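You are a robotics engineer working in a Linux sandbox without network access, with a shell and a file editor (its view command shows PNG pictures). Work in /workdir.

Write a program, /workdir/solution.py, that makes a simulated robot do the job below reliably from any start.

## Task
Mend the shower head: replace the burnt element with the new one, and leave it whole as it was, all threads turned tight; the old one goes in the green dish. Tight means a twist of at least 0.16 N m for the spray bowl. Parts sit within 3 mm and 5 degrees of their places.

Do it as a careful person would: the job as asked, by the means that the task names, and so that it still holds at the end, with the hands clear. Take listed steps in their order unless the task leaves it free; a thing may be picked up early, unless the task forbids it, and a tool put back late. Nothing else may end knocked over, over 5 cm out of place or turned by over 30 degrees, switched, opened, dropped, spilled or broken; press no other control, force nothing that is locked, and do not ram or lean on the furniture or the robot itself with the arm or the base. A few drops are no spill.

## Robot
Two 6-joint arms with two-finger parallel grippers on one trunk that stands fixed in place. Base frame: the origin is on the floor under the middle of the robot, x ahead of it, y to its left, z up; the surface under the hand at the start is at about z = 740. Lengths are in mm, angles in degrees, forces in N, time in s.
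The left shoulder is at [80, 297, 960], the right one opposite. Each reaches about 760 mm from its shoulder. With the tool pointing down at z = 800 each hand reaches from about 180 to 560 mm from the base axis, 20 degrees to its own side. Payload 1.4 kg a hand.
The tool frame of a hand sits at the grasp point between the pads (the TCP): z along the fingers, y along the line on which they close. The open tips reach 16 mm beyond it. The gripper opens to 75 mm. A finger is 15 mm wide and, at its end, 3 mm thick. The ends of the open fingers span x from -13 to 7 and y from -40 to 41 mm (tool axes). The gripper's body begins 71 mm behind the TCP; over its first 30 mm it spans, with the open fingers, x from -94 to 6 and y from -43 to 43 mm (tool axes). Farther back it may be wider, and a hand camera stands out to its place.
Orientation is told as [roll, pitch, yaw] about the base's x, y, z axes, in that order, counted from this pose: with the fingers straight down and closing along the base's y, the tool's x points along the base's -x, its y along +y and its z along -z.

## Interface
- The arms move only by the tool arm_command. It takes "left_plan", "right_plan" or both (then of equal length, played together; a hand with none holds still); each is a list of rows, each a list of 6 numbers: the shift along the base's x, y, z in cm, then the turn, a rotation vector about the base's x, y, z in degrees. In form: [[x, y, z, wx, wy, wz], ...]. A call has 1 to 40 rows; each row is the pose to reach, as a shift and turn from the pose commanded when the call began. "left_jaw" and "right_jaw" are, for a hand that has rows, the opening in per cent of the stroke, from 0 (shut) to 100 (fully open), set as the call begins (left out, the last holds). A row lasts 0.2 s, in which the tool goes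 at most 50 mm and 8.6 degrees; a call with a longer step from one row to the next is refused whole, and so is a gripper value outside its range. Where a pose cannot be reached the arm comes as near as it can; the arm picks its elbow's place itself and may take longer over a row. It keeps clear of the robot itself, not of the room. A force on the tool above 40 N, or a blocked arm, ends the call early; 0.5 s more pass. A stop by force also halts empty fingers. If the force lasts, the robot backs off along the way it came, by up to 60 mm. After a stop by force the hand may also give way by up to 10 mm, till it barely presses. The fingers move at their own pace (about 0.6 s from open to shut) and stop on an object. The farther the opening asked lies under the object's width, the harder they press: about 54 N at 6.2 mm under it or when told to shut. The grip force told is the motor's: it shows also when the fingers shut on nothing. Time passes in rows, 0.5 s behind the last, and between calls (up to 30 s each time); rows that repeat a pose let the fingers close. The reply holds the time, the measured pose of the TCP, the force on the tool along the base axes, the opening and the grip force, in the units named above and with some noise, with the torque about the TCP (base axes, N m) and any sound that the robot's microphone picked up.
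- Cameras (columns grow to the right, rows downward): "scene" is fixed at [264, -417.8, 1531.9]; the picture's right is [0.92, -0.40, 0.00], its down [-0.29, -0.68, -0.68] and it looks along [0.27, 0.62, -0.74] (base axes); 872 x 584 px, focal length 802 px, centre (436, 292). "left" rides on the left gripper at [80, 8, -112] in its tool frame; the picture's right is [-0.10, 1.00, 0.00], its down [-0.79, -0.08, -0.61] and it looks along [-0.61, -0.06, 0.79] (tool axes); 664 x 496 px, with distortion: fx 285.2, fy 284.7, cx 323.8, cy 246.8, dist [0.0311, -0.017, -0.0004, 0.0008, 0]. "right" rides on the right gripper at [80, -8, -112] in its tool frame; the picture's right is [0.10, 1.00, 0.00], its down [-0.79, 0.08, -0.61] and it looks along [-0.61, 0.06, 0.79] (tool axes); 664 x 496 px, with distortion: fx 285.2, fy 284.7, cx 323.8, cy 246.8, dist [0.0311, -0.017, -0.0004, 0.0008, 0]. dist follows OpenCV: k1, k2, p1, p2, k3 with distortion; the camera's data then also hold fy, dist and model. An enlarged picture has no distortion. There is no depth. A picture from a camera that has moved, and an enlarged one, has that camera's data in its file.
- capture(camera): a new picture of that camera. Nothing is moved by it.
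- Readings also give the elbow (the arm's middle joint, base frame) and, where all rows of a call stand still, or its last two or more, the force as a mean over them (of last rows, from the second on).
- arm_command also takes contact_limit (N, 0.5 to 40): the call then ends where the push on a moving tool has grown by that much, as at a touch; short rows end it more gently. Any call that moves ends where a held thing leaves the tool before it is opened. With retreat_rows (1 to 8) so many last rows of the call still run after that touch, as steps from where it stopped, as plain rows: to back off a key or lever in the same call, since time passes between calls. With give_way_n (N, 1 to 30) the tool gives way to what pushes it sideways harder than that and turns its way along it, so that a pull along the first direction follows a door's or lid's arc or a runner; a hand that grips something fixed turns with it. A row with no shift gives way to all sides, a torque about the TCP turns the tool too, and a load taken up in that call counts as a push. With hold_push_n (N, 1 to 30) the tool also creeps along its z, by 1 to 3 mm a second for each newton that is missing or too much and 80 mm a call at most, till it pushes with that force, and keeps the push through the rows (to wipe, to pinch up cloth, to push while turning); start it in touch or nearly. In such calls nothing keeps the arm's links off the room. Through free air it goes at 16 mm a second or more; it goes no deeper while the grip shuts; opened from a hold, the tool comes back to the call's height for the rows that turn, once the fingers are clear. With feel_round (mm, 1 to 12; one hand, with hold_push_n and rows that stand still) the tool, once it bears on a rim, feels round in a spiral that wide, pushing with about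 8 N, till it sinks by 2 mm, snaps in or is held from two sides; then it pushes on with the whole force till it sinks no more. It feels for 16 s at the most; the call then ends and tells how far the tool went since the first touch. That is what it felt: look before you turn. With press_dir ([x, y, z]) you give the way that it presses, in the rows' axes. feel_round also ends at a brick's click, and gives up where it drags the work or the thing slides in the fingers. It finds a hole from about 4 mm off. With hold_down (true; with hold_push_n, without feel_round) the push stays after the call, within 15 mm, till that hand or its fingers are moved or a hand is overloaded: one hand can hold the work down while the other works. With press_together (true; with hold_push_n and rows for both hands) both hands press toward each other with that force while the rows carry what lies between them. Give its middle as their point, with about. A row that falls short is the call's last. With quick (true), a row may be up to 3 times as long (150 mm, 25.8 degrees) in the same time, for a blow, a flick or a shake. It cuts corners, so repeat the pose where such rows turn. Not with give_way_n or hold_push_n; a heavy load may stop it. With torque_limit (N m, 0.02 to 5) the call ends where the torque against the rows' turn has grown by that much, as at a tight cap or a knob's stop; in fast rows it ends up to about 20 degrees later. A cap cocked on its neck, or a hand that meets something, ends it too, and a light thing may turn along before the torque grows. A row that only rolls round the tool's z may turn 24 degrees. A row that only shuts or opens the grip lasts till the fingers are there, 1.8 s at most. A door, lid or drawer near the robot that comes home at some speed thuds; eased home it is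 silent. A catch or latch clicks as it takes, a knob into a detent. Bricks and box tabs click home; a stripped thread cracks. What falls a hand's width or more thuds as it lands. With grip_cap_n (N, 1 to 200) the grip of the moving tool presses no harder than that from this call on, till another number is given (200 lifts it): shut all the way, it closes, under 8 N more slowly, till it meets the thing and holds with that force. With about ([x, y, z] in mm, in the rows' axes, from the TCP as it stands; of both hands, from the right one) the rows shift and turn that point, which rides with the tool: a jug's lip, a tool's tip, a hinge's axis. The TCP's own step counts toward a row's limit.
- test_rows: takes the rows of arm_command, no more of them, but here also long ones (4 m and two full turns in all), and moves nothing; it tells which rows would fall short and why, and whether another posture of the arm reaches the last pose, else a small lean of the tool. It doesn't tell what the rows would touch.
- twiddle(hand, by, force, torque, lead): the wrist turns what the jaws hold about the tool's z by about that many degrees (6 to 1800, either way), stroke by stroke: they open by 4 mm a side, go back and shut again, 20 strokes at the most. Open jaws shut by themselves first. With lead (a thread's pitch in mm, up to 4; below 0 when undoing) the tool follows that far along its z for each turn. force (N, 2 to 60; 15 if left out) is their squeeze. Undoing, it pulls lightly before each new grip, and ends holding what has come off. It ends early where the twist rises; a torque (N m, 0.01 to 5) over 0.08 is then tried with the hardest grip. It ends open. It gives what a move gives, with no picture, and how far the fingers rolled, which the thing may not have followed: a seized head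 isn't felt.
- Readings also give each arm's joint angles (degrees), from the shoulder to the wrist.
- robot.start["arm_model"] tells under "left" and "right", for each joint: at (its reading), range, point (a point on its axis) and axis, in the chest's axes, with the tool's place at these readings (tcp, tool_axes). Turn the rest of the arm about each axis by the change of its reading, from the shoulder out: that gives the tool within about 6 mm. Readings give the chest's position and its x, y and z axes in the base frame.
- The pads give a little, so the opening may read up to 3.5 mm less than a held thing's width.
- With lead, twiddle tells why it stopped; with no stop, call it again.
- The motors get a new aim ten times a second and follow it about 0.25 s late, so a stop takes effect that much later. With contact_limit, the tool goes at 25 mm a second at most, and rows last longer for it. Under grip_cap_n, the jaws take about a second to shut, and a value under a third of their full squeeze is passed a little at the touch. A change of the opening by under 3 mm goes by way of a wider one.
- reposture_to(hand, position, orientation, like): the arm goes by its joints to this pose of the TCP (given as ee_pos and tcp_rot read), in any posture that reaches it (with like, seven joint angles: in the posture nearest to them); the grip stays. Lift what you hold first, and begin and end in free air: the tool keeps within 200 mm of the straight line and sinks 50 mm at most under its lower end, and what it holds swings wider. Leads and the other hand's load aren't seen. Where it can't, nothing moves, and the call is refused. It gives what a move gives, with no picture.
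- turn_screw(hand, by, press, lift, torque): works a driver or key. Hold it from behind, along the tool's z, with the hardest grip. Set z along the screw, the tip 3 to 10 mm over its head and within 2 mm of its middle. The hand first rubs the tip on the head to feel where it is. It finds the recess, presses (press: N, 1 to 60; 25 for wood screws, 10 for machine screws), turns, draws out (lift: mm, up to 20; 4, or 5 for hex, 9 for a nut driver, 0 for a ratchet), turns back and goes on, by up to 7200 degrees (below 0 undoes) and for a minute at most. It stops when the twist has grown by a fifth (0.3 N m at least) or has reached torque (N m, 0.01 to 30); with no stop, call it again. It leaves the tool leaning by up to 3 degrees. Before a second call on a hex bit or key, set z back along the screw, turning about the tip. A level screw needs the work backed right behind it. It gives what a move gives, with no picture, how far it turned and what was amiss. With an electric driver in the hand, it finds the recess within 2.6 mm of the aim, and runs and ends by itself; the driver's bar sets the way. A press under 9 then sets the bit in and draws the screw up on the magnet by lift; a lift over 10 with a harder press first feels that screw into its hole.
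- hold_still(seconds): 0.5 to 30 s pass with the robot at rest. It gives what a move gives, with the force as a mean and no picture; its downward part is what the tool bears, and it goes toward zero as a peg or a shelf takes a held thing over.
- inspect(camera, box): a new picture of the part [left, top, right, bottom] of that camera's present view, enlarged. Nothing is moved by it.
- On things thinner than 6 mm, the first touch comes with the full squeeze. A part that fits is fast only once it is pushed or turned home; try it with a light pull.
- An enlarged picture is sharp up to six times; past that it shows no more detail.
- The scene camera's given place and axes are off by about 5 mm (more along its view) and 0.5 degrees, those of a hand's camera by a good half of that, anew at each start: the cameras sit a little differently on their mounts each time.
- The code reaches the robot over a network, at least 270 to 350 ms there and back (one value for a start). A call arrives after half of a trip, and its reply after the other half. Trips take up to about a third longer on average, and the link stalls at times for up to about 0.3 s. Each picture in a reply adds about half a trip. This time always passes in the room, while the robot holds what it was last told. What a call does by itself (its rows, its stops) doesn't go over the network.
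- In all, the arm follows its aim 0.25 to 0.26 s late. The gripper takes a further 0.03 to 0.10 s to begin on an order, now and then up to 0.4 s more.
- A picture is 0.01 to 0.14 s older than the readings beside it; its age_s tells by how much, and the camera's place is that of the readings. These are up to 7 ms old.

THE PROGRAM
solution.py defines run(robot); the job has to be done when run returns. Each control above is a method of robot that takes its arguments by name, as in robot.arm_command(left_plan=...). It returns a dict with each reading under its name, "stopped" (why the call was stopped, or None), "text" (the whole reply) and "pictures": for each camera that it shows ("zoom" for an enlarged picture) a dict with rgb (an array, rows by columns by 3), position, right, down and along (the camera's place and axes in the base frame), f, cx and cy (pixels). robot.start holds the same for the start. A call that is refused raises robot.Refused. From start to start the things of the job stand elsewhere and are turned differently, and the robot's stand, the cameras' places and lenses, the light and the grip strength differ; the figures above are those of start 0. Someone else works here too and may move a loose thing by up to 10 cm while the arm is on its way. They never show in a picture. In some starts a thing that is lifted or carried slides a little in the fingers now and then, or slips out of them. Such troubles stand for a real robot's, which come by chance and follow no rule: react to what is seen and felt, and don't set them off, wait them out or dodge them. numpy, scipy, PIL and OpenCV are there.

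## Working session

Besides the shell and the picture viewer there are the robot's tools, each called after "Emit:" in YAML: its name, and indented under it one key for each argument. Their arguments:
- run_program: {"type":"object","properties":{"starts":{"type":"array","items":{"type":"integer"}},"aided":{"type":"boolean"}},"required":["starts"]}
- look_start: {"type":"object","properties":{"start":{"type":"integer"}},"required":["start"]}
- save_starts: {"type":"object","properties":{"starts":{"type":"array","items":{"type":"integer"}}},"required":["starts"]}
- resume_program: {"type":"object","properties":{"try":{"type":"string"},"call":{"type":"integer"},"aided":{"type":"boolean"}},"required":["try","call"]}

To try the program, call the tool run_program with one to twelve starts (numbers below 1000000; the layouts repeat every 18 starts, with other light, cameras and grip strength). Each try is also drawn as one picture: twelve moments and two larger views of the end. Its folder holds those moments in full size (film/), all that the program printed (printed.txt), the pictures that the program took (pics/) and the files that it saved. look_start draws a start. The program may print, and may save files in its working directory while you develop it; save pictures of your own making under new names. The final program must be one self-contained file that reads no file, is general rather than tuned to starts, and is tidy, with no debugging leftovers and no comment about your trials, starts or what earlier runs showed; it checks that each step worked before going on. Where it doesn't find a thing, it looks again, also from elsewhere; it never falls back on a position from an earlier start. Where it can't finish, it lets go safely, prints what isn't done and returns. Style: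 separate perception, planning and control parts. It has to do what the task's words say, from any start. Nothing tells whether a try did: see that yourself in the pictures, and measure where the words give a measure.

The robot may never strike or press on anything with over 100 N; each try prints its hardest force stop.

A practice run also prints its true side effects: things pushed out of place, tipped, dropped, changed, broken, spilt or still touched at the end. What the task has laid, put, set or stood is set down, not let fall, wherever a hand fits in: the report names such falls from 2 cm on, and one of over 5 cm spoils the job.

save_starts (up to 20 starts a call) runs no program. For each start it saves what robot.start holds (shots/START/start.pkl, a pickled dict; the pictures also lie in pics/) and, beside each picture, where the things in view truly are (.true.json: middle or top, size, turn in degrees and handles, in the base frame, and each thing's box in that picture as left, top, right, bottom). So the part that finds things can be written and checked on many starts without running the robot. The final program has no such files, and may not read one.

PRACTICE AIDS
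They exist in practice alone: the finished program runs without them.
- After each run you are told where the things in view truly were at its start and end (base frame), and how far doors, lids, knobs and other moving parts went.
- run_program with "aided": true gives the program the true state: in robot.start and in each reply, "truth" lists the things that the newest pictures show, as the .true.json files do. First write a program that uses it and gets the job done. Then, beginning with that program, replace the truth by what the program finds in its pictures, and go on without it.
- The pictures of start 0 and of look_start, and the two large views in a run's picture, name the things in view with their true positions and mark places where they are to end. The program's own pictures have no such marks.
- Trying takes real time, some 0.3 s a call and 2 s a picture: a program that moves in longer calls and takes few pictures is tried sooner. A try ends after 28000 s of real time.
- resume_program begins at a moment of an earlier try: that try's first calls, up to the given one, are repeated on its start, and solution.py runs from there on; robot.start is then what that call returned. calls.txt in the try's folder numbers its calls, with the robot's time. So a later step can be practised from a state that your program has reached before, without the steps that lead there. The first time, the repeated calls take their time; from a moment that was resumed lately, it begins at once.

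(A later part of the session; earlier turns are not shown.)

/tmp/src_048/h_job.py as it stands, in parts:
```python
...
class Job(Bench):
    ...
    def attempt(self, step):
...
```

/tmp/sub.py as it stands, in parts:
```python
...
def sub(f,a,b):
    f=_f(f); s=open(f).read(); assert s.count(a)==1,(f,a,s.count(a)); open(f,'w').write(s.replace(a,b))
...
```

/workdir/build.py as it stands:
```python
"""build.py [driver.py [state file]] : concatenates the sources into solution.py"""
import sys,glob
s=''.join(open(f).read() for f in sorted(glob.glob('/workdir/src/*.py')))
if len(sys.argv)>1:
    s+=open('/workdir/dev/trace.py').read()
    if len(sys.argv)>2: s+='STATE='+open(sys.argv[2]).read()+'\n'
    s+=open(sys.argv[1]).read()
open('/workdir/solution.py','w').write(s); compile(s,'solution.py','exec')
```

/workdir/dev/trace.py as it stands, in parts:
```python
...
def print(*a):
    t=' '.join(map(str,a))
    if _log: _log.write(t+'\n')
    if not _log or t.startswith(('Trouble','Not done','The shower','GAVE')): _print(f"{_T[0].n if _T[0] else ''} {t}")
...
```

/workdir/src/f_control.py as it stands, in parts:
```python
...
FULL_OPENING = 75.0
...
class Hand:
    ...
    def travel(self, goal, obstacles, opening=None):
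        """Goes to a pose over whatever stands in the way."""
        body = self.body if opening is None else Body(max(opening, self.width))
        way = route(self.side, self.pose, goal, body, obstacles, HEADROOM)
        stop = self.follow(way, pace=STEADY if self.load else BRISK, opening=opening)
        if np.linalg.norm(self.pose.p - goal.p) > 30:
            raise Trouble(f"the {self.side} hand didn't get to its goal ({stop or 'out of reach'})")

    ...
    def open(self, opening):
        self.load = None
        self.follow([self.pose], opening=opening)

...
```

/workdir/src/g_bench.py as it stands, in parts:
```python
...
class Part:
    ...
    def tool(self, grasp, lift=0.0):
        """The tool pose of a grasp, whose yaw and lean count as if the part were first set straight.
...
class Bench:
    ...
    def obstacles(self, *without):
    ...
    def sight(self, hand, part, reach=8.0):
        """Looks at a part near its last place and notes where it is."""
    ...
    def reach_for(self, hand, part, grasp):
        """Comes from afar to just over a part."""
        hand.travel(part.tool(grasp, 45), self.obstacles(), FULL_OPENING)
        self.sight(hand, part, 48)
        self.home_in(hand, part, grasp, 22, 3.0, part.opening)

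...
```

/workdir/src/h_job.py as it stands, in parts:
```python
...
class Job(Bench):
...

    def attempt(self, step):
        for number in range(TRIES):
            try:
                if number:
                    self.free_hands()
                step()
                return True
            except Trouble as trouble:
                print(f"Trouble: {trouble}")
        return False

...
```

```bash
cd /workdir; cat src/c_view.py src/d_find.py
```

```text
# ======================================================================================
# Perception
# ======================================================================================

BOARD_GREY = np.array([0.99, 1.0, 0.914])


def camera_of(picture):
    u, _, vt = np.linalg.svd(np.stack([picture["right"], picture["down"], picture["along"]], 1))
    return Pose(picture["position"], u @ vt)


class View:
    """One picture without distortion, with its camera. `hulls` are bodies that block the sight."""

    def __init__(self, picture, hulls=(), camera=None):
        rgb = np.ascontiguousarray(picture["rgb"])
        self.f = float(picture["f"])
        self.centre = np.array([picture["cx"], picture["cy"]], float) - 0.5
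        if picture.get("dist") is not None:
            lens = np.array([[self.f, 0, self.centre[0]], [0, picture["fy"], self.centre[1]], [0, 0, 1]])
            plain = lens.copy()
            plain[1, 1] = self.f
            rgb = cv2.undistort(rgb, lens, np.asarray(picture["dist"], float), None, plain)
        self.camera = camera or camera_of(picture)
        self.rgb = rgb
        self.size = np.array(rgb.shape[1::-1])
        self.tone = np.log(cv2.GaussianBlur(rgb.astype(np.float32), (0, 0), 0.9) + 25)
        self.maps = {}
        self.blocked = np.zeros(rgb.shape[:2], np.uint8)
        for hull in hulls:
            outline = cv2.convexHull(np.clip(self.project(hull), -2e4, 2e4).astype(np.int32))
            cv2.fillConvexPoly(self.blocked, outline, 1)

    def project(self, points):
        q = self.camera.local(points)
        return self.centre + self.f * q[..., :2] / np.maximum(q[..., 2:], 1.0)

    def rays(self, pixels):
        q = (np.asarray(pixels, float) - self.centre) / self.f
        return unit(np.concatenate([q, np.ones_like(q[..., :1])], -1) @ self.camera.R.T)

    def on_plane(self, pixels, point, normal=Z):
        """Where the rays of these pixels meet a plane."""
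        rays = self.rays(pixels)
        return self.camera.p + rays * (((point - self.camera.p) @ normal) / (rays @ normal))[..., None]

    def scale(self, point):
        """Pixels per mm at a point."""
        return self.f / max(self.camera.local(point)[2], 1.0)

    def shows(self, pixels, border=2):
        inside = np.all((pixels >= border) & (pixels < self.size - 1 - border), axis=-1)
        at = np.clip(np.round(pixels), 0, self.size - 1).astype(int)
        return inside & (self.blocked[at[..., 1], at[..., 0]] == 0)

    @staticmethod
    def sample(image, pixels):
        grid = np.asarray(pixels, np.float32).reshape(len(pixels), -1, 2)
        values = cv2.remap(image, grid, None, cv2.INTER_LINEAR, borderMode=cv2.BORDER_REPLICATE)
        return values.reshape(np.shape(pixels)[:-1] + image.shape[2:])


def white_balance(view):
    """The channel gains that give the board, the least warm thing in the work area, its own grey."""
    xs, ys = np.linspace(*WORK_AREA, 60).T
    pixels = view.project([[x, y, BOARD_TOP] for x in xs for y in ys])
    colours = view.sample(view.rgb, pixels)[view.shows(pixels)] + 1.0
    if len(colours) < 100:
        return np.ones(3)
    warmth = colours[:, 0] / colours[:, 2]
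    return BOARD_GREY / np.median((colours / colours[:, 1:2])[warmth <= np.percentile(warmth, 35)], 0)


def balanced(picture, gains):
    """The picture without its colour cast; what was overexposed stays white."""
    return {**picture, "rgb": np.round(np.minimum(picture["rgb"] * gains, 255 * min(*gains, 1))).astype(np.uint8)}


class Fit:
    """A pose found in a picture, and the share of the model's edges that were met there."""

    def __init__(self, pose, share=0.0, count=0):
        self.pose, self.share, self.count = pose, share, count


def better(*fits):
    return max(fits, key=lambda fit: fit.share)


def visible_edges(view, shape, pose, others=(), clip=True):
    """The part's edge points that should show (in its frame) with their pixels and normals.

    Where the lighter side is known (`signed`), the normal points to it.
    """
    eye = pose.local(view.camera.p)
    points, tangents, lighter = shape.edges(eye, max(6.0 / view.scale(pose.p), 0.5))
    world = pose.at(points)
    keep = ~shape.hides(eye, points)
    for other, place in others:
        keep &= ~other.hides(place.local(view.camera.p), place.local(world), grow=1.0)
    pixels = view.project(world)
    normals = unit(view.project(pose.at(points + 0.1 * tangents)) - pixels)[:, ::-1] * [1, -1]
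    side = np.sum((view.project(pose.at(points + 0.1 * lighter)) - pixels) * normals, 1)
    normals[side < 0] *= -1
    if clip:
        keep &= view.shows(pixels)
    return points[keep], pixels[keep], normals[keep], np.any(lighter != 0, 1)[keep]


def nearest_edges(view, pixels, normals, signed, reach):
    """For each point: the offset (px) along its normal to the likeliest edge, and its contrast."""
    steps = np.arange(-int(reach) - 3, int(reach) + 4)
    across = normals[:, ::-1] * [1, -1]
    grid = (pixels[:, None, None] + steps[None, :, None, None] * normals[:, None, None]
            + np.array([-2, 0, 2])[None, None, :, None] * across[:, None, None])
    line = view.sample(view.tone, grid).mean(2)
    change = line[:, 2:] - line[:, :-2]
    rise = np.linalg.norm(change, axis=2)
    before, here, after = rise[:, :-2], rise[:, 1:-1], rise[:, 2:]
    offsets = steps[2:-2]
    merit = np.sqrt(np.minimum(here, 0.5)) * np.exp(-(offsets / (reach + 1.0)) ** 2)
    merit *= (here >= before) & (here > after) & (~signed[:, None] | (change[:, 1:-1].sum(2) > 0))
    rows, best = np.arange(len(pixels)), merit.argmax(1)
    a, b, c = before[rows, best], here[rows, best], after[rows, best]
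    between = np.clip(0.5 * (a - c) / np.minimum(a - 2 * b + c, -1e-6), -0.5, 0.5)
    return offsets[best] + between, b * (merit[rows, best] > 0)


def solve_pose(view, pose, points, targets, normals, trust, spread, prior, sway):
    """Moves the pose so that its points meet their target pixels, along the given normals.

    sway: how far the position (mm), the tilt and the spin (degrees) may lie from `prior`.
    Returns the pose and what each point misses by (px).
    """
    stiffness = 1.0 / np.array([sway[0]] * 3 + [sway[1], sway[1], sway[2]]) ** 2
    middle = Z * points[:, 2].mean()
    for _ in range(3):
        world = pose.at(points)
        miss = np.sum((targets - view.project(world)) * normals, 1)
        q = view.camera.local(world)
        pull = np.column_stack([normals, -np.sum(normals * q[:, :2], 1) / q[:, 2]]) * (view.f / q[:, 2:])
        pull = pull @ view.camera.R.T @ pose.R
        slope = np.hstack([pull, np.radians(np.cross(points - middle, pull))])
        weight = trust / (1 + (miss / spread) ** 2) ** 2 / 4.0
        drift = np.r_[pose.local(prior.at(middle)) - middle, turn_vector(pose.R.T @ prior.R)]
        step = np.linalg.solve(slope.T @ (slope * weight[:, None]) + np.diag(stiffness),
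                               slope.T @ (weight * miss) + stiffness * drift)
        pose = pose.turned(turn(pose.R @ step[3:]), pose.at(middle)).shifted(pose.R @ step[:3])
    return pose, np.sum((targets - view.project(pose.at(points))) * normals, 1)


def refine(view, shape, pose, others=(), reach=3.0, prior=None, sway=(20.0, 5.0, 0.01)):
    """Moves the pose, which may be `reach` mm off, till the model's edges lie on the picture's."""
    prior = prior or pose
    scale = view.scale(pose.at(Z * shape.height / 2))
    fit = Fit(pose)
    for span in np.geomspace(max(reach * scale, 3.0), 2.5, 6):
        points, pixels, normals, signed = visible_edges(view, shape, pose, others)
        if len(points) < 12:
            return Fit(pose)
        offsets, contrast = nearest_edges(view, pixels, normals, signed, span)
        trust = np.clip((contrast - 0.025) / 0.1, 0, 1)
        pose, miss = solve_pose(view, pose, points, pixels + offsets[:, None] * normals, normals,
                                trust, 0.3 * span, prior, sway)
        met = trust * (np.abs(miss) < max(1.0, 0.3 * scale))
        fit = Fit(pose, float(met.mean()), float(met.sum()))
    return fit


def edge_maps(view, shrink):
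    """How strongly an edge shows at or next to each pixel, for 16 directions of its lighter side."""
    tone = cv2.resize(view.tone, None, fx=1 / shrink, fy=1 / shrink, interpolation=cv2.INTER_AREA)
    gx, gy = (cv2.Sobel(tone, cv2.CV_32F, *order) / 4 for order in ((1, 0), (0, 1)))
    xx, xy, yy = (gx * gx).sum(2), (gx * gy).sum(2), (gy * gy).sum(2)
    strength = np.clip((np.sqrt(xx + yy) - 0.03) / 0.2, 0, 1)
    strength *= 1 - cv2.resize(view.blocked, tone.shape[1::-1], interpolation=cv2.INTER_NEAREST)
    direction = 0.5 * np.arctan2(2 * xy, xx - yy)
    gx, gy = gx.sum(2), gy.sum(2)
    maps = []
    for a in np.arange(16) * np.pi / 8:
        match = strength * np.cos(direction - a) ** 8 * (gx * np.cos(a) + gy * np.sin(a) > 0)
        match = cv2.GaussianBlur(cv2.dilate(match.astype(np.float32), np.ones((3, 3))), (0, 0), 0.8)
        maps.append(match - 0.5 * cv2.blur(match, (15, 15)))
    return maps + [np.maximum(maps[k], maps[k + 8]) for k in range(8)] * 2


def search(view, shape, guesses, reach, others=(), keep=4, detail=45):
    """Slides the outline of each guessed pose over the picture; returns the best scores and poses.

    detail: the part's radius in pixels, at most, when the picture is shrunk for this.
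    """
    centre = guesses[0].at(Z * shape.height / 2)
    shrink = max(1.0, round(2 * view.scale(centre) * max(shape.radius, 20) / detail) / 2)
    n = int(np.clip(reach * view.scale(centre) / shrink, 2, 150))
    if shrink not in view.maps:
        view.maps[shrink] = edge_maps(view, shrink)
    found = []
    for guess in guesses:
        _, pixels, normals, signed = visible_edges(view, shape, guess, others, clip=False)
        cells = np.round((pixels + 0.5) / shrink - 0.5).astype(int) - n
        bins = np.round(np.arctan2(normals[:, 1], normals[:, 0]) * 8 / np.pi).astype(int) % 16 + 16 * ~signed
        score = np.zeros((2 * n + 1, 2 * n + 1), np.float32)
        for (x, y), k in zip(cells.tolist(), bins.tolist()):
            window = view.maps[shrink][k][max(y, 0):max(y + 2 * n + 1, 0), max(x, 0):max(x + 2 * n + 1, 0)]
            top, left = max(-y, 0), max(-x, 0)
            score[top:top + window.shape[0], left:left + window.shape[1]] += window
        score /= max(len(cells), 20)
        middle = guess.at(Z * shape.height / 2)
        for _ in range(2):
            y, x = np.unravel_index(score.argmax(), score.shape)
            ray = view.rays(view.project(middle) + shrink * np.array([x - n, y - n]))
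            found.append((float(score[y, x]), guess.turned(swing(middle - view.camera.p, ray), view.camera.p)))
            score[max(y - 4, 0):y + 5, max(x - 4, 0):x + 5] = -1
    return sorted(found, key=lambda item: -item[0])[:keep]


def locate(view, shape, guess, reach, others=(), sway=(20.0, 5.0, 0.01)):
    """Finds a part that lies within `reach` mm of the guess; a poor fit is the start of a further search."""
    best = Fit(guess)
    for _ in range(3):
        if best.share < 0.65:
            sight = unit(best.pose.at(Z * shape.height / 2) - view.camera.p)
            depths = np.linspace(-1, 1, 7) * min(reach, 24.0)
            starts = search(view, shape, [best.pose.shifted(sight * d) for d in depths], reach, others)
            fits = [refine(view, shape, start, others, 3 + reach / 16, guess, sway) for _, start in starts]
            best = max(best, *fits, key=lambda fit: fit.count)
    return refine(view, shape, best.pose, others, 1.5, guess, sway)


def dark_spots(view, size):
    """Pixel centres of small dark spots, about `size` pixels across."""
    grey = cv2.GaussianBlur(view.rgb.astype(np.float32).mean(2), (0, 0), 0.6)
    kernel = cv2.getStructuringElement(cv2.MORPH_ELLIPSE, (int(size * 1.2) * 2 + 3,) * 2)
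    ground = cv2.morphologyEx(grey, cv2.MORPH_CLOSE, kernel)
    depth = (ground - grey) / (ground + 10)
    count, labels, stats, _ = cv2.connectedComponentsWithStats((depth > 0.18).astype(np.uint8))
    rows, columns = np.indices(grey.shape)
    mass, x, y = (np.bincount(labels.ravel(), (depth * term).ravel(), count) for term in (1, columns, rows))
    fits = (stats[:, 4] > 0.12 * size ** 2) & (stats[:, 2:4].max(1) < 2.2 * size + 2)
    spots = np.column_stack([x, y])[fits] / mass[fits, None]
    return spots[view.shows(spots)]


def fit_nozzles(view, pose):
    """Sharpens a bowl's pose, its spin included (up to the pattern's period), on its nozzles."""
    scale = view.scale(pose.at(Z * FACE))
    spots = dark_spots(view, 2.2 * scale)
    if len(spots) < 25:
        return Fit(pose)
    tree = cKDTree(spots)
    on_face = pose.local(view.on_plane(spots, pose.at(Z * FACE), pose.axis))
    on_face = on_face[np.abs(np.hypot(on_face[:, 0], on_face[:, 1]) - 32) < 14, :2]
    pattern = cKDTree(NOZZLES[:, :2])
    shifts = np.array(list(itertools.product(np.linspace(-2.4, 2.4, 7), repeat=2)))
    trials = []
    for spin in np.arange(-0.5, 0.5, 1 / 40) * NOZZLE_PERIOD:
        gaps = pattern.query((on_face - shifts[:, None]) @ turn(Z * spin)[:2, :2])[0]
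        score = np.exp(-gaps ** 2 / 1.5).sum(1)
        trials.append((score.max(), spin, shifts[score.argmax()]))
    best = Fit(pose)
    for _, spin, shift in sorted(trials, key=lambda trial: -trial[0])[:4]:
        trial = pose @ Pose([*shift, 0], turn(Z * spin))
        open_ = view.shows(view.project(trial.at(NOZZLES))) & ~BOWL.hides(trial.local(view.camera.p), NOZZLES, 0.5)
        points = NOZZLES[open_]
        if len(points) < 25:
            continue
        for spread in (1.0, 0.7, 0.4, 0.25):
            nearest = spots[tree.query(view.project(trial.at(points)))[1]]
            trial, miss = solve_pose(view, trial, np.repeat(points, 2, 0), np.repeat(nearest, 2, 0),
                                     np.tile(np.eye(2), (len(points), 1)), 1.0, spread * scale, trial, (20, 10, 10))
        met = np.linalg.norm(miss.reshape(-1, 2), axis=1) < max(0.25 * scale, 0.6)
        if met.sum() > best.count:
            best = Fit(trial, float(met.mean()), float(met.sum()))
    return best


def sharpened(view, outline):
    """The fit of a bowl's outline, or that of its nozzles where they show well."""
    nozzles = fit_nozzles(view, outline.pose)
    return better(Fit(nozzles.pose, outline.share), nozzles) if nozzles.share > 0.4 else outline


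def fit_pins(view, pose):
    """Gives an element's pose the spin (up to half a turn) at which its brass pins show."""
    rgb = cv2.GaussianBlur(view.rgb.astype(np.float32), (0, 0), 0.9)
    brass = np.clip(((rgb[..., 1] - rgb[..., 2]) / (rgb[..., 1] + 8) - 0.5) / 0.12, -1, 1)
    eye = pose.local(view.camera.p)
    across = unit(np.cross(Z, eye))
    pin = np.array([across * x + Z * h for h in np.arange(-0.1, PIN_LENGTH, 0.2) for x in np.arange(-1.9, 2, 0.2)
                    if abs(x) < 1.2 + 0.4 * h])
    best = Fit(pose)
    for spin in np.arange(-90, 90, 1.0):
        points = np.concatenate([pin + turn(Z * spin) @ Y * y for y in (-PIN_OFFSET, PIN_OFFSET)])
        pixels = view.project(pose.at(points))
        votes = view.sample(brass, pixels) * (view.shows(pixels) & ~ELEMENT.hides(eye, points))
        if votes.sum() > max(best.count, 25):
            best = Fit(pose @ Pose(R=turn(Z * spin)), votes.sum() / np.abs(votes).sum(), votes.sum())
    return best


def chamber_reversed(view, pose):
    """Whether the chamber shows its mouth where the pose has its lid with the dark spot, or the reverse."""
    eye = pose.local(view.camera.p) - Z * CHAMBER.height / 2
    lid_expected = eye[2] > 0
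    circle = np.array([turn(Z * angle) @ X for angle in range(0, 360, 24)])
    pixels = view.project(pose.at([circle * r + Z * CHAMBER.height * lid_expected for r in (3.5, 11, 19, 25.5)]))
    if abs(eye[2]) - CHAMBER.height / 2 < 0.07 * np.hypot(*eye[:2]) or not view.shows(pixels[:2]).all():
        return False
    spot, around, inside, rim = view.sample(view.tone, pixels).mean(2)
    dark_spot = np.percentile(around - spot, 20)
    return dark_spot < 0.1 and np.median(rim - inside) > 0.06 if lid_expected else dark_spot > 0.2


def right_way_round(view, shape, fit):
    """The fit, turned end for end where the picture clearly asks for it."""
    turned = fit.pose @ Pose(Z * (shape.profile[0, 1] + shape.height), turn(X * 180))
    if shape is CHAMBER and chamber_reversed(view, fit.pose):
        return refine(view, shape, turned)
    if shape is ELEMENT and fit.pose.lying:
        other = refine(view, shape, turned)
        return other if other.share > fit.share + 0.08 else fit
    return fit


def fit_holes(view, pose):
    """Gives the housing's pose the spin, within 14 degrees, at which the socket's two holes show."""
    span = np.arange(-4.6, 4.7, 0.1)
    patch = np.array([[x, y, SOCKET_TOP] for x in span for y in span if np.hypot(x, y) < 4.6])
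    inside = np.hypot(patch[:, 0], patch[:, 1]) < HOLE_RADIUS

    def contrast(spin, y):
        tone = view.sample(view.tone, view.project(pose.at(patch + turn(Z * spin) @ Y * y)))
        unlike = np.minimum(np.linalg.norm(tone - np.median(tone[~inside], 0), axis=1), 0.3)
        return unlike[inside].mean() - unlike[~inside].mean()
    spin = max(np.arange(-14, 14.1, 0.5), key=lambda spin: contrast(spin, PIN_OFFSET) + contrast(spin, -PIN_OFFSET))
    return pose @ Pose(R=turn(Z * spin))


def is_blue(tone):
    return (tone[..., 2] - tone[..., 0] > 0.27) & (tone[..., 2] - tone[..., 1] > 0.08)


def is_red(tone):
    warm, yellow = tone[..., 0] - tone[..., 1], tone[..., 1] - tone[..., 2]
    return (warm > 0.42) & (warm - yellow > 0.32)


def is_dull(tone):
    return np.ptp(tone, axis=-1) < 0.5


def is_green(tone):
    return (tone[..., 1] - tone[..., 0] > 0.08) & (2 * tone[..., 1] - tone[..., 0] - tone[..., 2] > 0.33)


def is_wood(tone):
    return (tone[..., 0] - tone[..., 2] > 0.45) & (tone[..., 1] - tone[..., 2] > 0.25) & (tone[..., 0] > 4.7)


def patches(view, colour, height, least):
    """Middles of the patches of a colour (over `least` mm square), laid at a height; largest first."""
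    mask = (colour(view.tone) & (view.blocked == 0)).astype(np.uint8)
    _, _, stats, middles = cv2.connectedComponentsWithStats(cv2.morphologyEx(mask, cv2.MORPH_OPEN, np.ones((2, 2))))
    found = []
    for pixels, middle in zip(stats[1:, 4], middles[1:]):
        if view.rays(middle)[2] < -0.05:
            point = view.on_plane(middle, Z * height)
            area = pixels / view.scale(point) ** 2
            if area > least and np.all((point[:2] > WORK_AREA[0]) & (point[:2] < WORK_AREA[1])):
                found.append((area, point))
    return [point for _, point in sorted(found, key=lambda item: -item[0])]


def at_height(view, pose, shape, height):
    """Slides a pose along the line of sight till its middle lies at a height."""
    middle = pose.at(Z * shape.height / 2)
    return pose.shifted(view.on_plane(view.project(middle), Z * height) - middle)


def board_heading(view, head):
    """How the board and the shower head in its cradle are turned, by the board's near edge; or None."""
    xs, ys = BOARD_SPAN[0, 0] + np.arange(-60, 61, 2.0), np.arange(-300, 301, 6.0)
    grid = np.stack(np.broadcast_arrays(xs[:, None], ys, BOARD_TOP), -1)
    headings, scores = np.arange(-45, 45.1, 0.5), []
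    for angle in headings:
        pixels = view.project(flat(head) + grid @ turn(Z * angle).T)
        tone, shown = view.sample(view.tone, pixels), view.shows(pixels)
        warmth = np.clip((tone[..., 0] - tone[..., 2] - 0.15) / 0.25, 0, 1)
        scores.append(((warmth[:-3] - warmth[3:]) * (shown[:-3] & shown[3:])).mean(1).max())
    return headings[np.argmax(scores)] if max(scores) > 0.25 else None


def find_dish(view, near, reach):
    """Fits the dish (origin on its floor) within `reach` of a point, by its rim: its floor may gleam."""
    cell, border = 2.0, 44
    span = np.arange(-reach - border * cell, reach + border * cell + 1, cell)
    square = np.stack(np.meshgrid(*[np.arange(-border, border + 1) * cell] * 2), -1)
    patterns = {}
    for yaw in np.arange(0, 90, 5.0):
        beyond = np.linalg.norm(np.maximum(np.abs(square @ turn(Z * yaw)[:2, :2]) - 40, 0), axis=-1) - 13
        rim, around = np.abs(beyond) < 2.5, np.abs(beyond - 9) < 5
        patterns[yaw] = (rim / rim.sum() - 0.5 * around / around.sum()).astype(np.float32)
    best = Fit(None)
    for rise in np.arange(-36, 37, 4.0) if np.linalg.norm(near - view.camera.p) < 500 else [0.0]:
        plane = np.stack(np.broadcast_arrays(near[0] + span, near[1] + span[:, None], BOARD_TOP + 20 + rise), -1)
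        pixels = view.project(plane)
        green = view.shows(pixels) & (view.camera.local(plane)[..., 2] > 20) & is_green(view.sample(view.tone, pixels))
        for yaw, pattern in patterns.items():
            score = cv2.matchTemplate(green.astype(np.float32), pattern, cv2.TM_CCORR)
            row, column = np.unravel_index(score.argmax(), score.shape)
            if score.max() > best.share:
                best = Fit(Pose([*plane[row + border, column + border, :2], BOARD_TOP + 4], turn(Z * yaw)), score.max())
    return best


def dish_filled(view, dish):
    """Whether something dark that isn't green lies in the dish."""
    span = np.arange(-46, 47, 2.0)
    tone = view.sample(view.tone, view.project(dish.at([[x, y, 16] for x in span for y in span])))
    return np.mean((tone[:, 0] > tone[:, 1] - 0.03) & (tone[:, 1] < 4.9)) > 0.06


def resting_poses(shape, spot, step):
    """The ways in which a part can stand, lean or lie on a spot, about `step` degrees apart."""
    turns = [turn(Z * angle) @ turn(Y * tilt) for tilt in np.arange(0, 181, step)
             for angle in np.linspace(0, 360, int(400 / step * np.sin(np.radians(tilt))) + 1, endpoint=False)]
    return [Pose(spot + Z * shape.middle_height(R @ Z) - R @ Z * shape.height / 2, R) for R in turns]


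def has_colour(view, shape, pose, colour):
    """Whether a part's top end has a colour, on its face or, as that may gleam, on its near side."""
    radius, height = shape.profile[-2]
    eye = pose.local(view.camera.p)
    points = np.array([turn(Z * angle) @ unit(flat(eye)) * r + Z * h
                       for angle in (-40, 0, 40) for r, h in ((radius, height - 6), (radius / 3, height))])
    tone = view.sample(view.tone, view.project(pose.at(points)))
    shown = next((test for test, least in ((is_red, 0.3), (is_blue, 0.3), (is_dull, 0.6))
                  if test(tone).mean() > least), None)
    return shown is (is_dull if shape.hides(eye, points).all() else colour)


def likely_spots(view, shape, colour, spots):
    """Where on the board a part seems to rest in a wide picture, likeliest first."""
    found = []
    for spot in spots:
        if view.camera.local(spot)[2] > 100 and view.shows(view.project(spot + Z * shape.height / 2), -30):
            for score, pose in search(view, shape, resting_poses(shape, spot, 30), 45, keep=3, detail=20):
                middle = at_height(view, pose, shape, spot[2] + shape.height / 2).at(Z * shape.height / 2)
                if has_colour(view, shape, pose, colour):
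                    found.append((score, middle - Z * shape.height / 2))
    found.sort(key=lambda item: -item[0])
    return [spot for k, (_, spot) in enumerate(found)
            if all(np.linalg.norm(spot - better) > shape.radius for _, better in found[:k])]


def fit_resting(view, shape, colour, spot):
    """Fits a part that rests in any way about a spot, in an enlarged picture."""
    fits, poses = [Fit(Pose(spot))], resting_poses(shape, spot, 15)
    for _, start in search(view, shape, poses, 30, keep=12, detail=25) + search(view, shape, poses[:1], 30, keep=1):
        fit = Fit(start)
        for reach in (2 + shape.radius / 9, 2 + shape.radius / 9, 3.0):
            fit = refine(view, shape, fit.pose, reach=reach, sway=(20.0, 15.0, 0.01))
        if has_colour(view, shape, fit.pose, colour):
            fits.append(fit)
    return right_way_round(view, shape, max(fits, key=lambda fit: fit.share * fit.count))
```

```bash
cd /workdir; cat src/a_geometry.py src/b_models.py src/b_parts.py; cat dev/full.py dev/trace.py dev/rev.py; cat /tmp/sub.py
```

```text
"""Mends the shower head: opens it, swaps the burnt element for the new one and closes it again.

The left hand does the work, guided by its own camera, while the right camera watches the thread.
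For pulling the burnt element, one hand holds the housing down.
Parts: geometry, models, perception, planning, control, the job. Units are mm, degrees and N.
"""
import copy
import itertools
import re
from collections import namedtuple

import cv2
import numpy as np
from scipy.spatial import cKDTree
from scipy.spatial.transform import Rotation

# ======================================================================================
# Geometry
# ======================================================================================

X, Y, Z = np.eye(3)
FINGERS_DOWN = np.diag([-1.0, 1.0, -1.0])


def unit(v):
    v = np.asarray(v, float)
    return v / np.maximum(np.linalg.norm(v, axis=-1, keepdims=True), 1e-12)


def turn(vector):
    """Rotation matrix of a rotation vector given in degrees."""
    return Rotation.from_rotvec(np.radians(vector)).as_matrix()


def turn_vector(matrix):
    return np.degrees(Rotation.from_matrix(matrix).as_rotvec())


def swing(a, b):
    """The smallest rotation that takes direction a to direction b."""
    return Rotation.align_vectors([unit(b)], [unit(a)])[0].as_matrix()


def angle_between(a, b):
    return float(np.degrees(np.arccos(np.clip(unit(a) @ unit(b), -1, 1))))


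def heading(v):
    return float(np.degrees(np.arctan2(v[1], v[0])))


def wrap(angle, period=360.0):
    return (angle + period / 2) % period - period / 2


def flat(v):
    return np.asarray(v, float) * [1, 1, 0]


def attitude(yaw, lean=0.0, roll=0.0):
    """Tool axes: fingers lean from straight down towards the heading `yaw`, then roll."""
    return turn(Z * yaw) @ turn(-Y * lean) @ FINGERS_DOWN @ turn(Z * roll)


class Pose:
    """A rigid placement: axes R (columns) and origin p."""

    def __init__(self, p=(0, 0, 0), R=None):
        self.p = np.array(p, float)
        self.R = np.eye(3) if R is None else np.array(R, float)

    def __matmul__(self, other):
        return Pose(self.at(other.p), self.R @ other.R)

    def inverse(self):
        return Pose(-self.p @ self.R, self.R.T)

    def at(self, points):
        return np.asarray(points, float) @ self.R.T + self.p

    def local(self, points):
        return (np.asarray(points, float) - self.p) @ self.R

    def shifted(self, d):
        return Pose(self.p + d, self.R)

    def turned(self, rotation, about=None):
        about = self.p if about is None else np.asarray(about, float)
        return Pose(about + rotation @ (self.p - about), rotation @ self.R)

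    @property
    def axis(self):
        return self.R[:, 2]

    @property
    def yaw(self):
        return heading(self.R[:, 0])

    @property
    def tilt(self):
        return angle_between(self.axis, Z)

    @property
    def lying(self):
        return 50 < self.tilt < 130

    @property
    def upturned(self):
        return self.tilt >= 130

    @property
    def upward(self):
        """The axis, reversed if the part stands on its head."""
        return -self.axis if self.upturned else self.axis


# ======================================================================================
# Models: the shapes of the parts and of the hand
# ======================================================================================

ANY, INWARD, OUTWARD, ABOVE, BELOW = (0, 0), (-1, 0), (1, 0), (0, 1), (0, -1)


def ring(r, h, lighter=ANY):
    """A circular edge; `lighter` is the side on which it looks lighter."""
    return r, h, lighter


def wall(r0, h0, r1, h1, lighter=ANY):
    """A round wall, of which the two sides of the outline show."""
    return r0, h0, r1, h1, lighter


class Shape:
    """A round part, in its own frame: origin at the middle of its foot, z along its axis.

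    profile: its cut as (radius, height) corners, which hides what lies behind it.
    lines: straight edges, as (one end, other end, direction of the lighter side).
    taper: the slope of the wall on which it can lie.
    """

    def __init__(self, profile=(), rings=(), walls=(), lines=(), taper=0.0):
        self.profile = np.array(profile, float).reshape(-1, 2)
        self.rings, self.walls, self.taper = list(rings), list(walls), taper
        self.lines = np.array(lines, float).reshape(-1, 3, 3)
        self.radius, self.height = self.profile.max(0) if len(self.profile) else (0.0, 0.0)

    def topped(self, other, height):
        """This part with another one on it."""
        return Shape([*self.profile, *(other.profile + [0, height])],
                     self.rings + [ring(r, h + height, lighter) for r, h, lighter in other.rings],
                     self.walls + [wall(r0, h0 + height, r1, h1 + height, lighter)
                                   for r0, h0, r1, h1, lighter in other.walls])

    def middle_height(self, axis):
        """How high the part's middle is when it rests with its axis in a direction."""
        depths = np.vstack([self.profile, (0, 0)]) @ [np.hypot(*axis[:2]), -axis[2]]
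        return depths.max() + self.height / 2 * axis[2]

    def edges(self, eye, step):
        """Point, tangent and lighter side along all edges, as seen from `eye` (part's frame)."""
        found = []
        for r, h, (out, up) in self.rings:
            a = np.linspace(0, 2 * np.pi, max(20, int(2 * np.pi * r / step)), endpoint=False)
            radial = np.stack([np.cos(a), np.sin(a), 0 * a], 1)
            found.append((r * radial + h * Z, np.cross(Z, radial), out * radial + up * Z))
        lines = list(self.lines)
        for r0, h0, r1, h1, (out, _) in self.walls:
            cosine = (r0 + (r1 - r0) * (eye[2] - h0) / (h1 - h0)) / max(np.hypot(*eye[:2]), 1e-6)
            if abs(cosine) < 0.98:
                for side in (-1, 1):
                    a = np.arctan2(eye[1], eye[0]) + side * np.arccos(cosine)
                    radial = np.array([np.cos(a), np.sin(a), 0])
                    lines.append((r0 * radial + h0 * Z, r1 * radial + h1 * Z, out * radial))
        for a, b, lighter in lines:
            n = max(3, int(np.linalg.norm(b - a) / step))
            points = a + np.outer((np.arange(n) + 0.5) / n, b - a)
            found.append((points, np.tile(unit(b - a), (n, 1)), np.tile(lighter, (n, 1))))
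        return [np.concatenate(column) for column in zip(*found)]

    def hides(self, eye, points, grow=0.0):
        """Which points this part hides from `eye` (both in the part's frame)."""
        ray = points - eye
        end = 1 - 2.0 / np.linalg.norm(ray, axis=1)
        hidden = np.zeros(len(points), bool)
        profile = self.profile + [grow - 0.15, 0]
        with np.errstate(divide="ignore", invalid="ignore"):
            for (r0, h0), (r1, h1) in zip(profile[:-1], profile[1:]):
                if h0 == h1:
                    t = (h0 - eye[2]) / ray[:, 2]
                    r = np.linalg.norm(eye[:2] + t[:, None] * ray[:, :2], axis=1)
                    hidden |= (t > 0) & (t < end) & (r >= min(r0, r1) - grow) & (r <= max(r0, r1))
                    continue
                slope = (r1 - r0) / (h1 - h0)
                r_eye, r_ray = r0 + slope * (eye[2] - h0), slope * ray[:, 2]
                a = ray[:, 0] ** 2 + ray[:, 1] ** 2 - r_ray ** 2
                b = ray[:, :2] @ eye[:2] - r_eye * r_ray
                root = np.sqrt(b * b - a * (eye[:2] @ eye[:2] - r_eye ** 2))
                for t in ((-b - root) / a, (-b + root) / a):
                    h = eye[2] + t * ray[:, 2]
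                    hidden |= (t > 0) & (t < end) & (h >= min(h0, h1) - grow) & (h <= max(h0, h1) + grow)
        return hidden


BOARD_TOP = 752.0
WORK_AREA = np.array([[230.0, -480.0], [730.0, 680.0]])
BOARD_SPAN = np.array([[-110.0, -360.0], [230.0, 360.0]])   # from the housing; x along its handle

CRADLE = [(30, 51, 14), (30, -51, 14), (-59, 0, 14), (92, 0, 32)]   # its blocks: x, y and radius

RIM, FLOOR, SOCKET_TOP = 45.0, 30.0, 39.0                   # heights in the housing
PIN_OFFSET, PIN_LENGTH, HOLE_RADIUS = 9.0, 8.0, 2.9
ELEMENT_SEAT = SOCKET_TOP - PIN_LENGTH
THREAD_PITCH, THREAD_LENGTH = 3.0, 7.5
FINGERTIP = 16.0                                            # beyond the tool's origin
FACE, BOWL_SEAT = 55.2, 36.0                                # the bowl's face; its foot when tight
BOWL_WALL = 2.6

HOUSING = Shape(
    [(0, 0), (52, 0), (52, RIM), (46.8, RIM), (46.8, FLOOR), (23.4, FLOOR), (23.4, SOCKET_TOP), (0, SOCKET_TOP)],
    rings=[ring(52, RIM, INWARD), ring(46.8, RIM, OUTWARD), ring(52, 30.2, ABOVE), ring(53.1, 26.8, (1, -1)),
           ring(23.4, SOCKET_TOP), ring(23.4, FLOOR, OUTWARD)],
    walls=[wall(52, 30.2, 52, RIM, INWARD), wall(23.4, FLOOR, 23.4, SOCKET_TOP, OUTWARD)])
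HOUSING_SIDE = Shape(HOUSING.profile, HOUSING.rings + [ring(52, 0, ABOVE)],
                     HOUSING.walls + [wall(52, 2, 52, 26, INWARD)])

CHAMBER = Shape([(0, 0), (27, 0), (27, 56), (0, 56)],
                rings=[ring(27, 0), ring(23.5, 0, OUTWARD), ring(27, 56), ring(7, 56, OUTWARD)],
                walls=[wall(27, 0, 27, 56)])

ELEMENT = Shape([(0, 8), (16, 8), (16, 13), (14, 13), (14, 38), (16, 38), (16, 49), (0, 49)],
                rings=[ring(16, 8), ring(16, 13), ring(16, 38), ring(15.9, 49)],
                walls=[wall(16, 8, 16, 13), wall(14, 15, 14, 37), wall(16, 38, 16, 48.5)])

BOWL = Shape([(0, 0), (56, 0), (56, 13), (47.2, 51), (47.2, FACE), (16.2, FACE), (16.2, 72), (0, 72)],
             rings=[ring(56, 0), ring(47.2, FACE), ring(44, FACE, OUTWARD), ring(16.2, FACE, OUTWARD), ring(16.3, 72)],
             walls=[wall(56, 0, 56, 13, INWARD), wall(56, 13, 47, 51, INWARD), wall(16.4, FACE, 16.4, 72, OUTWARD)],
             taper=0.24)
NOZZLES = np.array([turn(Z * 360 * k / n) @ [r, 0, FACE]
                    for r, n in ((23, 24), (29, 30), (35, 36), (40, 42)) for k in range(n)])
NOZZLE_PERIOD = 60.0


def finger_outline(width):
    """The edges of both fingers against what lies behind them, in the tool frame."""
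    lines = []
    for side in (-1, 1):
        def at(x, thickness, z):
            return x, side * (width / 2 + thickness), z
        lines += [(at(6, 0.4, 14.9), at(6, 1.8, 14.9), Z),
                  (at(6, 3.4, 13), at(6, 6.8, -6), side * Y),
                  (at(6, 8.8, -14), at(6, 18.85, -38), side * Y),
                  (at(-11.8, 0.2, 8), at(-38.3, 1.8, -22), -side * Y)]
    return Shape(lines=lines)


def hand_hulls(width):
    """Convex hulls (tool frame) of what the hand's own camera sees of the hand."""
    tip = [(7, -1, 16), (7, 3.5, 16), (-7, -1, 17), (7, 8.5, -10), (-29, -1, -10), (7, -1, -10)]
    root = [(7, 8.5, -10), (-29, -1, -10), (7, -1, -10), (7, 27, -50), (7, 27, -70), (7, -1, -70), (-80, -1, -52)]
    hulls = [(np.array(part) + [0, width / 2, 0]) * [1, side, 1] for part in (tip, root) for side in (-1, 1)]
    return hulls + [np.array(list(itertools.product((-94, 7), (-60, 60), (-60, -100))), float)]
_att=Job.attempt
def _attempt(self,step):
    print(f'##### {step.__name__} t={self.rig.robot.t} undone={self.undone:.0f}')
    r=_att(self,step)
    if r and step.__name__ not in('withdraw','free_hands') and CHECK: checkpoint(self,step.__name__)
    return r
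Job.attempt=_attempt
def _wrap(cls,name,show=None):
    f=getattr(cls,name)
    def g(self,*a,**k):
        r=f(self,*a,**k)
        if show: print('   ',name,show(self,r,*a,**k))
        return r
    g.__name__=name; setattr(cls,name,g)
_wrap(Job,'see_in_housing',lambda s,r,h,p,*a,**k:(p.name,r.p,r.axis[:2]*57.3,round(r.yaw,1),tr(p.name,'housing')))
_wrap(Job,'bowl_height',lambda s,r,*a:(round(r,1),round(s.undone),tr('bowl','housing')))
_wrap(Job,'best_grasp',lambda s,r,h,p,*a,**k:(h.side,p.name,r))
_wrap(Job,'hunt',lambda s,r,p:(p.name,p.middle,p.place.axis*57.3,tr(p.name)))
_wrap(Job,'see_dish',lambda s,r,c:(r,s.dish and s.dish.p,tr('green dish')))
_wrap(Job,'take',lambda s,r,h,p:(p.name,round(s.undone),tr(p.name)))
_wrap(Job,'put_down',lambda s,r,h,p:(p.p,tr('')))
_fr=fit_resting
def fit_resting(view,shape,colour,spot):
    f=_fr(view,shape,colour,spot)
    print(f"      resting {_name(shape)} at {spot} p={f.pose.p} tilt={f.pose.axis*57.3} share={f.share:.2f} n={f.count:.0f}")
    if DRAW: _draw(view,shape,f.pose,(),'resting')
    return f
_fd=find_dish
def find_dish(*a):
    f=_fd(*a); print('      dish',f.pose and f.pose.p,round(float(f.share),2)); return f
_df=dish_filled
def dish_filled(view,dish):
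    span = np.arange(-46, 47, 2.0)
    tone = view.sample(view.tone, view.project(dish.at([[x, y, 16] for x in span for y in span])))
    r=_df(view,dish); print('      filled',r,round(float(np.mean((tone[:, 0] > tone[:, 1] - 0.03) & (tone[:, 1] < 4.9))),3)); tr('burnt','green'); return r
_wrap(Job,'into_dish',lambda s,r,h,g:(h.side,round(r[0],1),round((r[1]@g).tilt),(r[1]@g).p-s.dish.p))
CHECK=True
def run(robot):
    if 'STATE' in globals():
        j=restore(robot,STATE); names=['prepare','remove_bowl','remove_chamber','discard_burnt','insert_new','refit_chamber','refit_bowl']
        for n in names[names.index(STATE['tag'])+1:]:
            if not j.attempt(getattr(j,n)): print('GAVE UP'); break
        j.attempt(j.withdraw)
    else: Job(Tracer(robot)).work()


# ---------------- development only ----------------
import pickle as _pk, base64 as _b64, time as _tm
from PIL import Image as _Im
np.set_printoptions(precision=1,suppress=True,linewidth=200)
class Tracer:
    def __init__(s,robot):
        s._r=robot; s.start=robot.start; s.Refused=robot.Refused; s.n=0; s.truth={}; s.job=None; s.t=0
    def __getattr__(s,name):
        def f(**kw):
            r=getattr(s._r,name)(**kw); s.n+=1; _T[0]=s
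            t=r.get('truth')
            if t is not None: s.truth={o['name']:o for o in (t['things'] if isinstance(t,dict) else t)}
            if 'time' in r and name not in('capture','inspect'):
                s.t=r['time']
                h=kw.get('hand') or ('left' if 'left_plan' in kw or 'right_plan' not in kw else 'right')
                plan=kw.get(h+'_plan'); o={k:v for k,v in kw.items() if not k.endswith('_plan')}
                ex=[l for l in r['text'].split('\n') if not l.startswith(("left joints","right joints",'left_','right_','time','chest'))]
                print(f"[{s.n}] t={r['time']} {name[:4]} {h} {len(plan) if plan else ''} {np.array(plan[-1])*[10,10,10,1,1,1] if plan else ''} {o or ''} -> p={r[h+'_ee_pos']} r={r[h+'_tcp_rot']} F={r[h+'_wrist_force']} Tz={r[h+'_torque'][2]} w={r[h+'_width']} g={r[h+'_grasp_force']} {ex or ''}")
            else: print(f"[{s.n}] {name} {kw}")
            return r
        return f
_T=[None]; _cnt=[0]
def tr(*names):
    T=_T[0].truth
    if T: print('      TRUE',[(n,T[n]['centre'],T[n]['yaw'],T[n]['tilt']) for n in T if 'centre' in T[n] and any(k in n for k in names)])
def _name(shape):
    return next((k for k,v in globals().items() if v is shape and k.isupper()),'shape')
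def _draw(view,shape,pose,others,tag):
    im=view.rgb.copy()
    p,px,n,sg=visible_edges(view,shape,pose,others)
    if len(p):
        o,c=nearest_edges(view,px,n,sg,2.5)
        for u,oo,cc in zip(px,o,c): cv2.circle(im,tuple(np.round(u*16).astype(int).tolist()),12,(0,255,0) if abs(oo)<1.2 and cc>.05 else (255,0,255),-1,cv2.LINE_AA,4)
    _cnt[0]+=1
    _Im.fromarray(im).save(f'fit{_T[0].n:03d}_{_cnt[0]:03d}_{tag}.jpg',quality=85)
_locate=locate
def locate(view,shape,guess,reach,others=(),**kw):
    f=_locate(view,shape,guess,reach,others,**kw)
    print(f"      fit {_name(shape)} p={f.pose.p} d={f.pose.p-guess.p} tilt={f.pose.axis*57.3} yaw={f.pose.yaw:.1f} share={f.share:.2f} n={f.count:.0f}")
    if DRAW: _draw(view,shape,f.pose,others,_name(shape))
    return f
_noz=fit_nozzles
def fit_nozzles(view,pose):
    f=_noz(view,pose)
    print(f"      dots p={f.pose.p} tilt={f.pose.axis[:2]*57.3} yaw={f.pose.yaw:.1f} share={f.share:.2f} n={f.count:.0f}")
    return f
_pins=fit_pins
def fit_pins(view,pose):
    f=_pins(view,pose)
    print(f"      pins yaw={f.pose.yaw:.1f} share={f.share:.2f} n={f.count:.0f}")
    return f
_holes=fit_holes
def fit_holes(view,pose):
    f=_holes(view,pose)
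    print(f"      holes yaw={f.yaw:.1f} from {pose.yaw:.1f}")
    return f
_log=open('log.txt','w',buffering=1) if 'R0' not in globals() and 'OFFLINE' not in globals() else None
_print=print
def print(*a):
    t=' '.join(map(str,a))
    if _log: _log.write(t+'\n')
    if not _log or t.startswith(('Trouble','Not done','The shower','GAVE')): _print(f"{_T[0].n if _T[0] else ''} {t}")
DRAW=True
_SH={k:v for k,v in globals().items() if isinstance(v,Shape)}
def _enc(o,job):
    if isinstance(o,Pose): return ('P',o.p.tolist(),o.R.tolist())
    if isinstance(o,np.ndarray): return ('A',o.tolist())
    if isinstance(o,Part): return ('part',(job.parts+[job.housing]).index(o))
    if isinstance(o,(list,tuple)): return ('L',[_enc(x,job) for x in o])
    if isinstance(o,(bool,str,type(None))): return ('V',o)
    if isinstance(o,(int,float,np.number)): return ('V',float(o))
    return None
def _dec(e,job):
    return {'P':lambda:Pose(e[1],e[2]),'A':lambda:np.array(e[1]),'part':lambda:(job.parts+[job.housing])[e[1]],'L':lambda:[_dec(x,job) for x in e[1]],'V':lambda:e[1]}[e[0]]()
def checkpoint(job,tag):
    job.rig.call('hold_still',seconds=0.5)
    st={'job':{k:_enc(v,job) for k,v in vars(job).items() if k not in('parts','bowl','chamber','burnt','new','housing','hands') and _enc(v,job)},
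        'places':[_enc(p.place,job) for p in job.parts+[job.housing]],
        'hands':{h.side:{k:_enc(v,job) for k,v in vars(h).items() if _enc(v,job)} for h in (job.left,job.right)},
        'wide':{k:(v.f,v.centre.tolist(),v.size.tolist(),_enc(v.camera,job)) for k,v in job.rig.wide.items()},'n':job.rig.robot.n,'tag':tag}
    open(f'state_{tag}.txt','w').write(repr(st)); print(f'=== checkpoint {tag} at call {job.rig.robot.n}')
def restore(robot,st):
    job=Job.__new__(Job); R=Tracer(robot); R.n=st['n']; _T[0]=R
    def rig_init(s,robot):
        s.robot=robot; s.readings=dict(robot.start); s.wide={}; s.sounds=''
        for k,(f,c,sz,cam) in st['wide'].items():
            v=View.__new__(View); v.f,v.centre,v.size,v.camera=f,np.array(c),np.array(sz),_dec(cam,None); s.wide[k]=v
    Rig.__init__=rig_init; job.__init__(R)
    for k,e in st['job'].items(): setattr(job,k,_dec(e,job))
    for p,e in zip(job.parts+[job.housing],st['places']): p.place=_dec(e,job)
    for h in (job.left,job.right):
        for k,e in st['hands'][h.side].items(): setattr(h,k,_dec(e,job))
    return job
import sys,re,os,glob,collections,numpy as np
for d in sys.argv[1:]:
  for d in sorted(glob.glob(f'/workdir/runs/{d}*')):
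    f=d+'/log.txt' if os.path.exists(d+'/log.txt') else d+'/printed.txt'
    L=open(f).read().split('\n'); n=0; out=[]; sh=collections.defaultdict(list)
    for l in L:
        m=re.match(r'\[(\d+)\]',l)
        if m: n=int(m[1])
        if l.startswith('#####'): out.append(l.split()[1]+f'@{n}')
        if l.startswith(('Trouble','Not done','Traceback','FORCED')): out.append(f'\n    !{n} '+l[:110])
        for h in re.findall(r"heard: ([^']*)",l): out.append(f'<{h}@{n}>')
        if 'out of reach, appr' in l: out.append(f'<reach@{n}>')
        if 'stopped in' in l and 'torque grew' not in l: out.append(f'<stop@{n}>')
        m=None if l.startswith('PROBE') else re.search(r'F=\[([^\]]*)\]',l)
        if m and 'hold_push' not in l:
            F=np.array(eval(m[1]))
            if np.linalg.norm(F)>10: out.append(f'<F{np.linalg.norm(F):.0f}@{n}>')
        m=re.match(r'\s+(fit \w+|dots|pins|holes|resting \w+).*share=([\d.]+)',l)
        if m: sh[m[1].replace('fit ','')].append((float(m[2]),n))
    print(os.path.basename(d),' '.join(out))
    print('    min:',' '.join(f'{k}={min(v)[0]}@{min(v)[1]}' for k,v in sh.items()))
def _f(f): return f if '/' in f else '/workdir/src/'+{'a':'a_geometry','b':'b_models','p':'b_parts','c':'c_view','d':'d_find','e':'e_plan','f':'f_control','g':'g_bench','h':'h_job'}[f]+'.py'
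def sub(f,a,b):
    f=_f(f); s=open(f).read(); assert s.count(a)==1,(f,a,s.count(a)); open(f,'w').write(s.replace(a,b))
def between(f,a,b,new):
    f=_f(f); s=open(f).read(); i=s.index(a); k=s.index(b,i); open(f,'w').write(s[:i]+new+s[k:])
```

```bash
cd /workdir; cp -r src /tmp/src_049; python - <<'E'
exec(open('/tmp/sub.py').read())
sub('g','''        """Comes from afar to just over a part."""
        hand.travel(part.tool(grasp, 45), self.obstacles(), FULL_OPENING)
        self.sight(hand, part, 48)
''','''        """Comes from afar to just over a part; falling short, it still takes a nearer look at it."""
        try:
            hand.travel(part.tool(grasp, 45), self.obstacles(), FULL_OPENING)
        finally:
            self.sight(hand, part, 48)
''')
sub('h','''            except Trouble as trouble:
                print(f"Trouble: {trouble}")
''','''            except (Trouble, ValueError, IndexError, cv2.error) as trouble:
                print(f"Trouble: {trouble}")
''')
sub('h','''    def attempt(self, step):
''','''    def attempt(self, step):
        """Tries a step till it works; a picture that yields no sensible fit counts as a mishap too."""
''')
sub('p','# from the housing; x along its handle','# from the housing; x across the board')
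E
grep -n "find_handle" -r src; awk 'length>120{print FILENAME": "FNR}' src/*.py; python build.py dev/full.py
```

```text
(no output)
```

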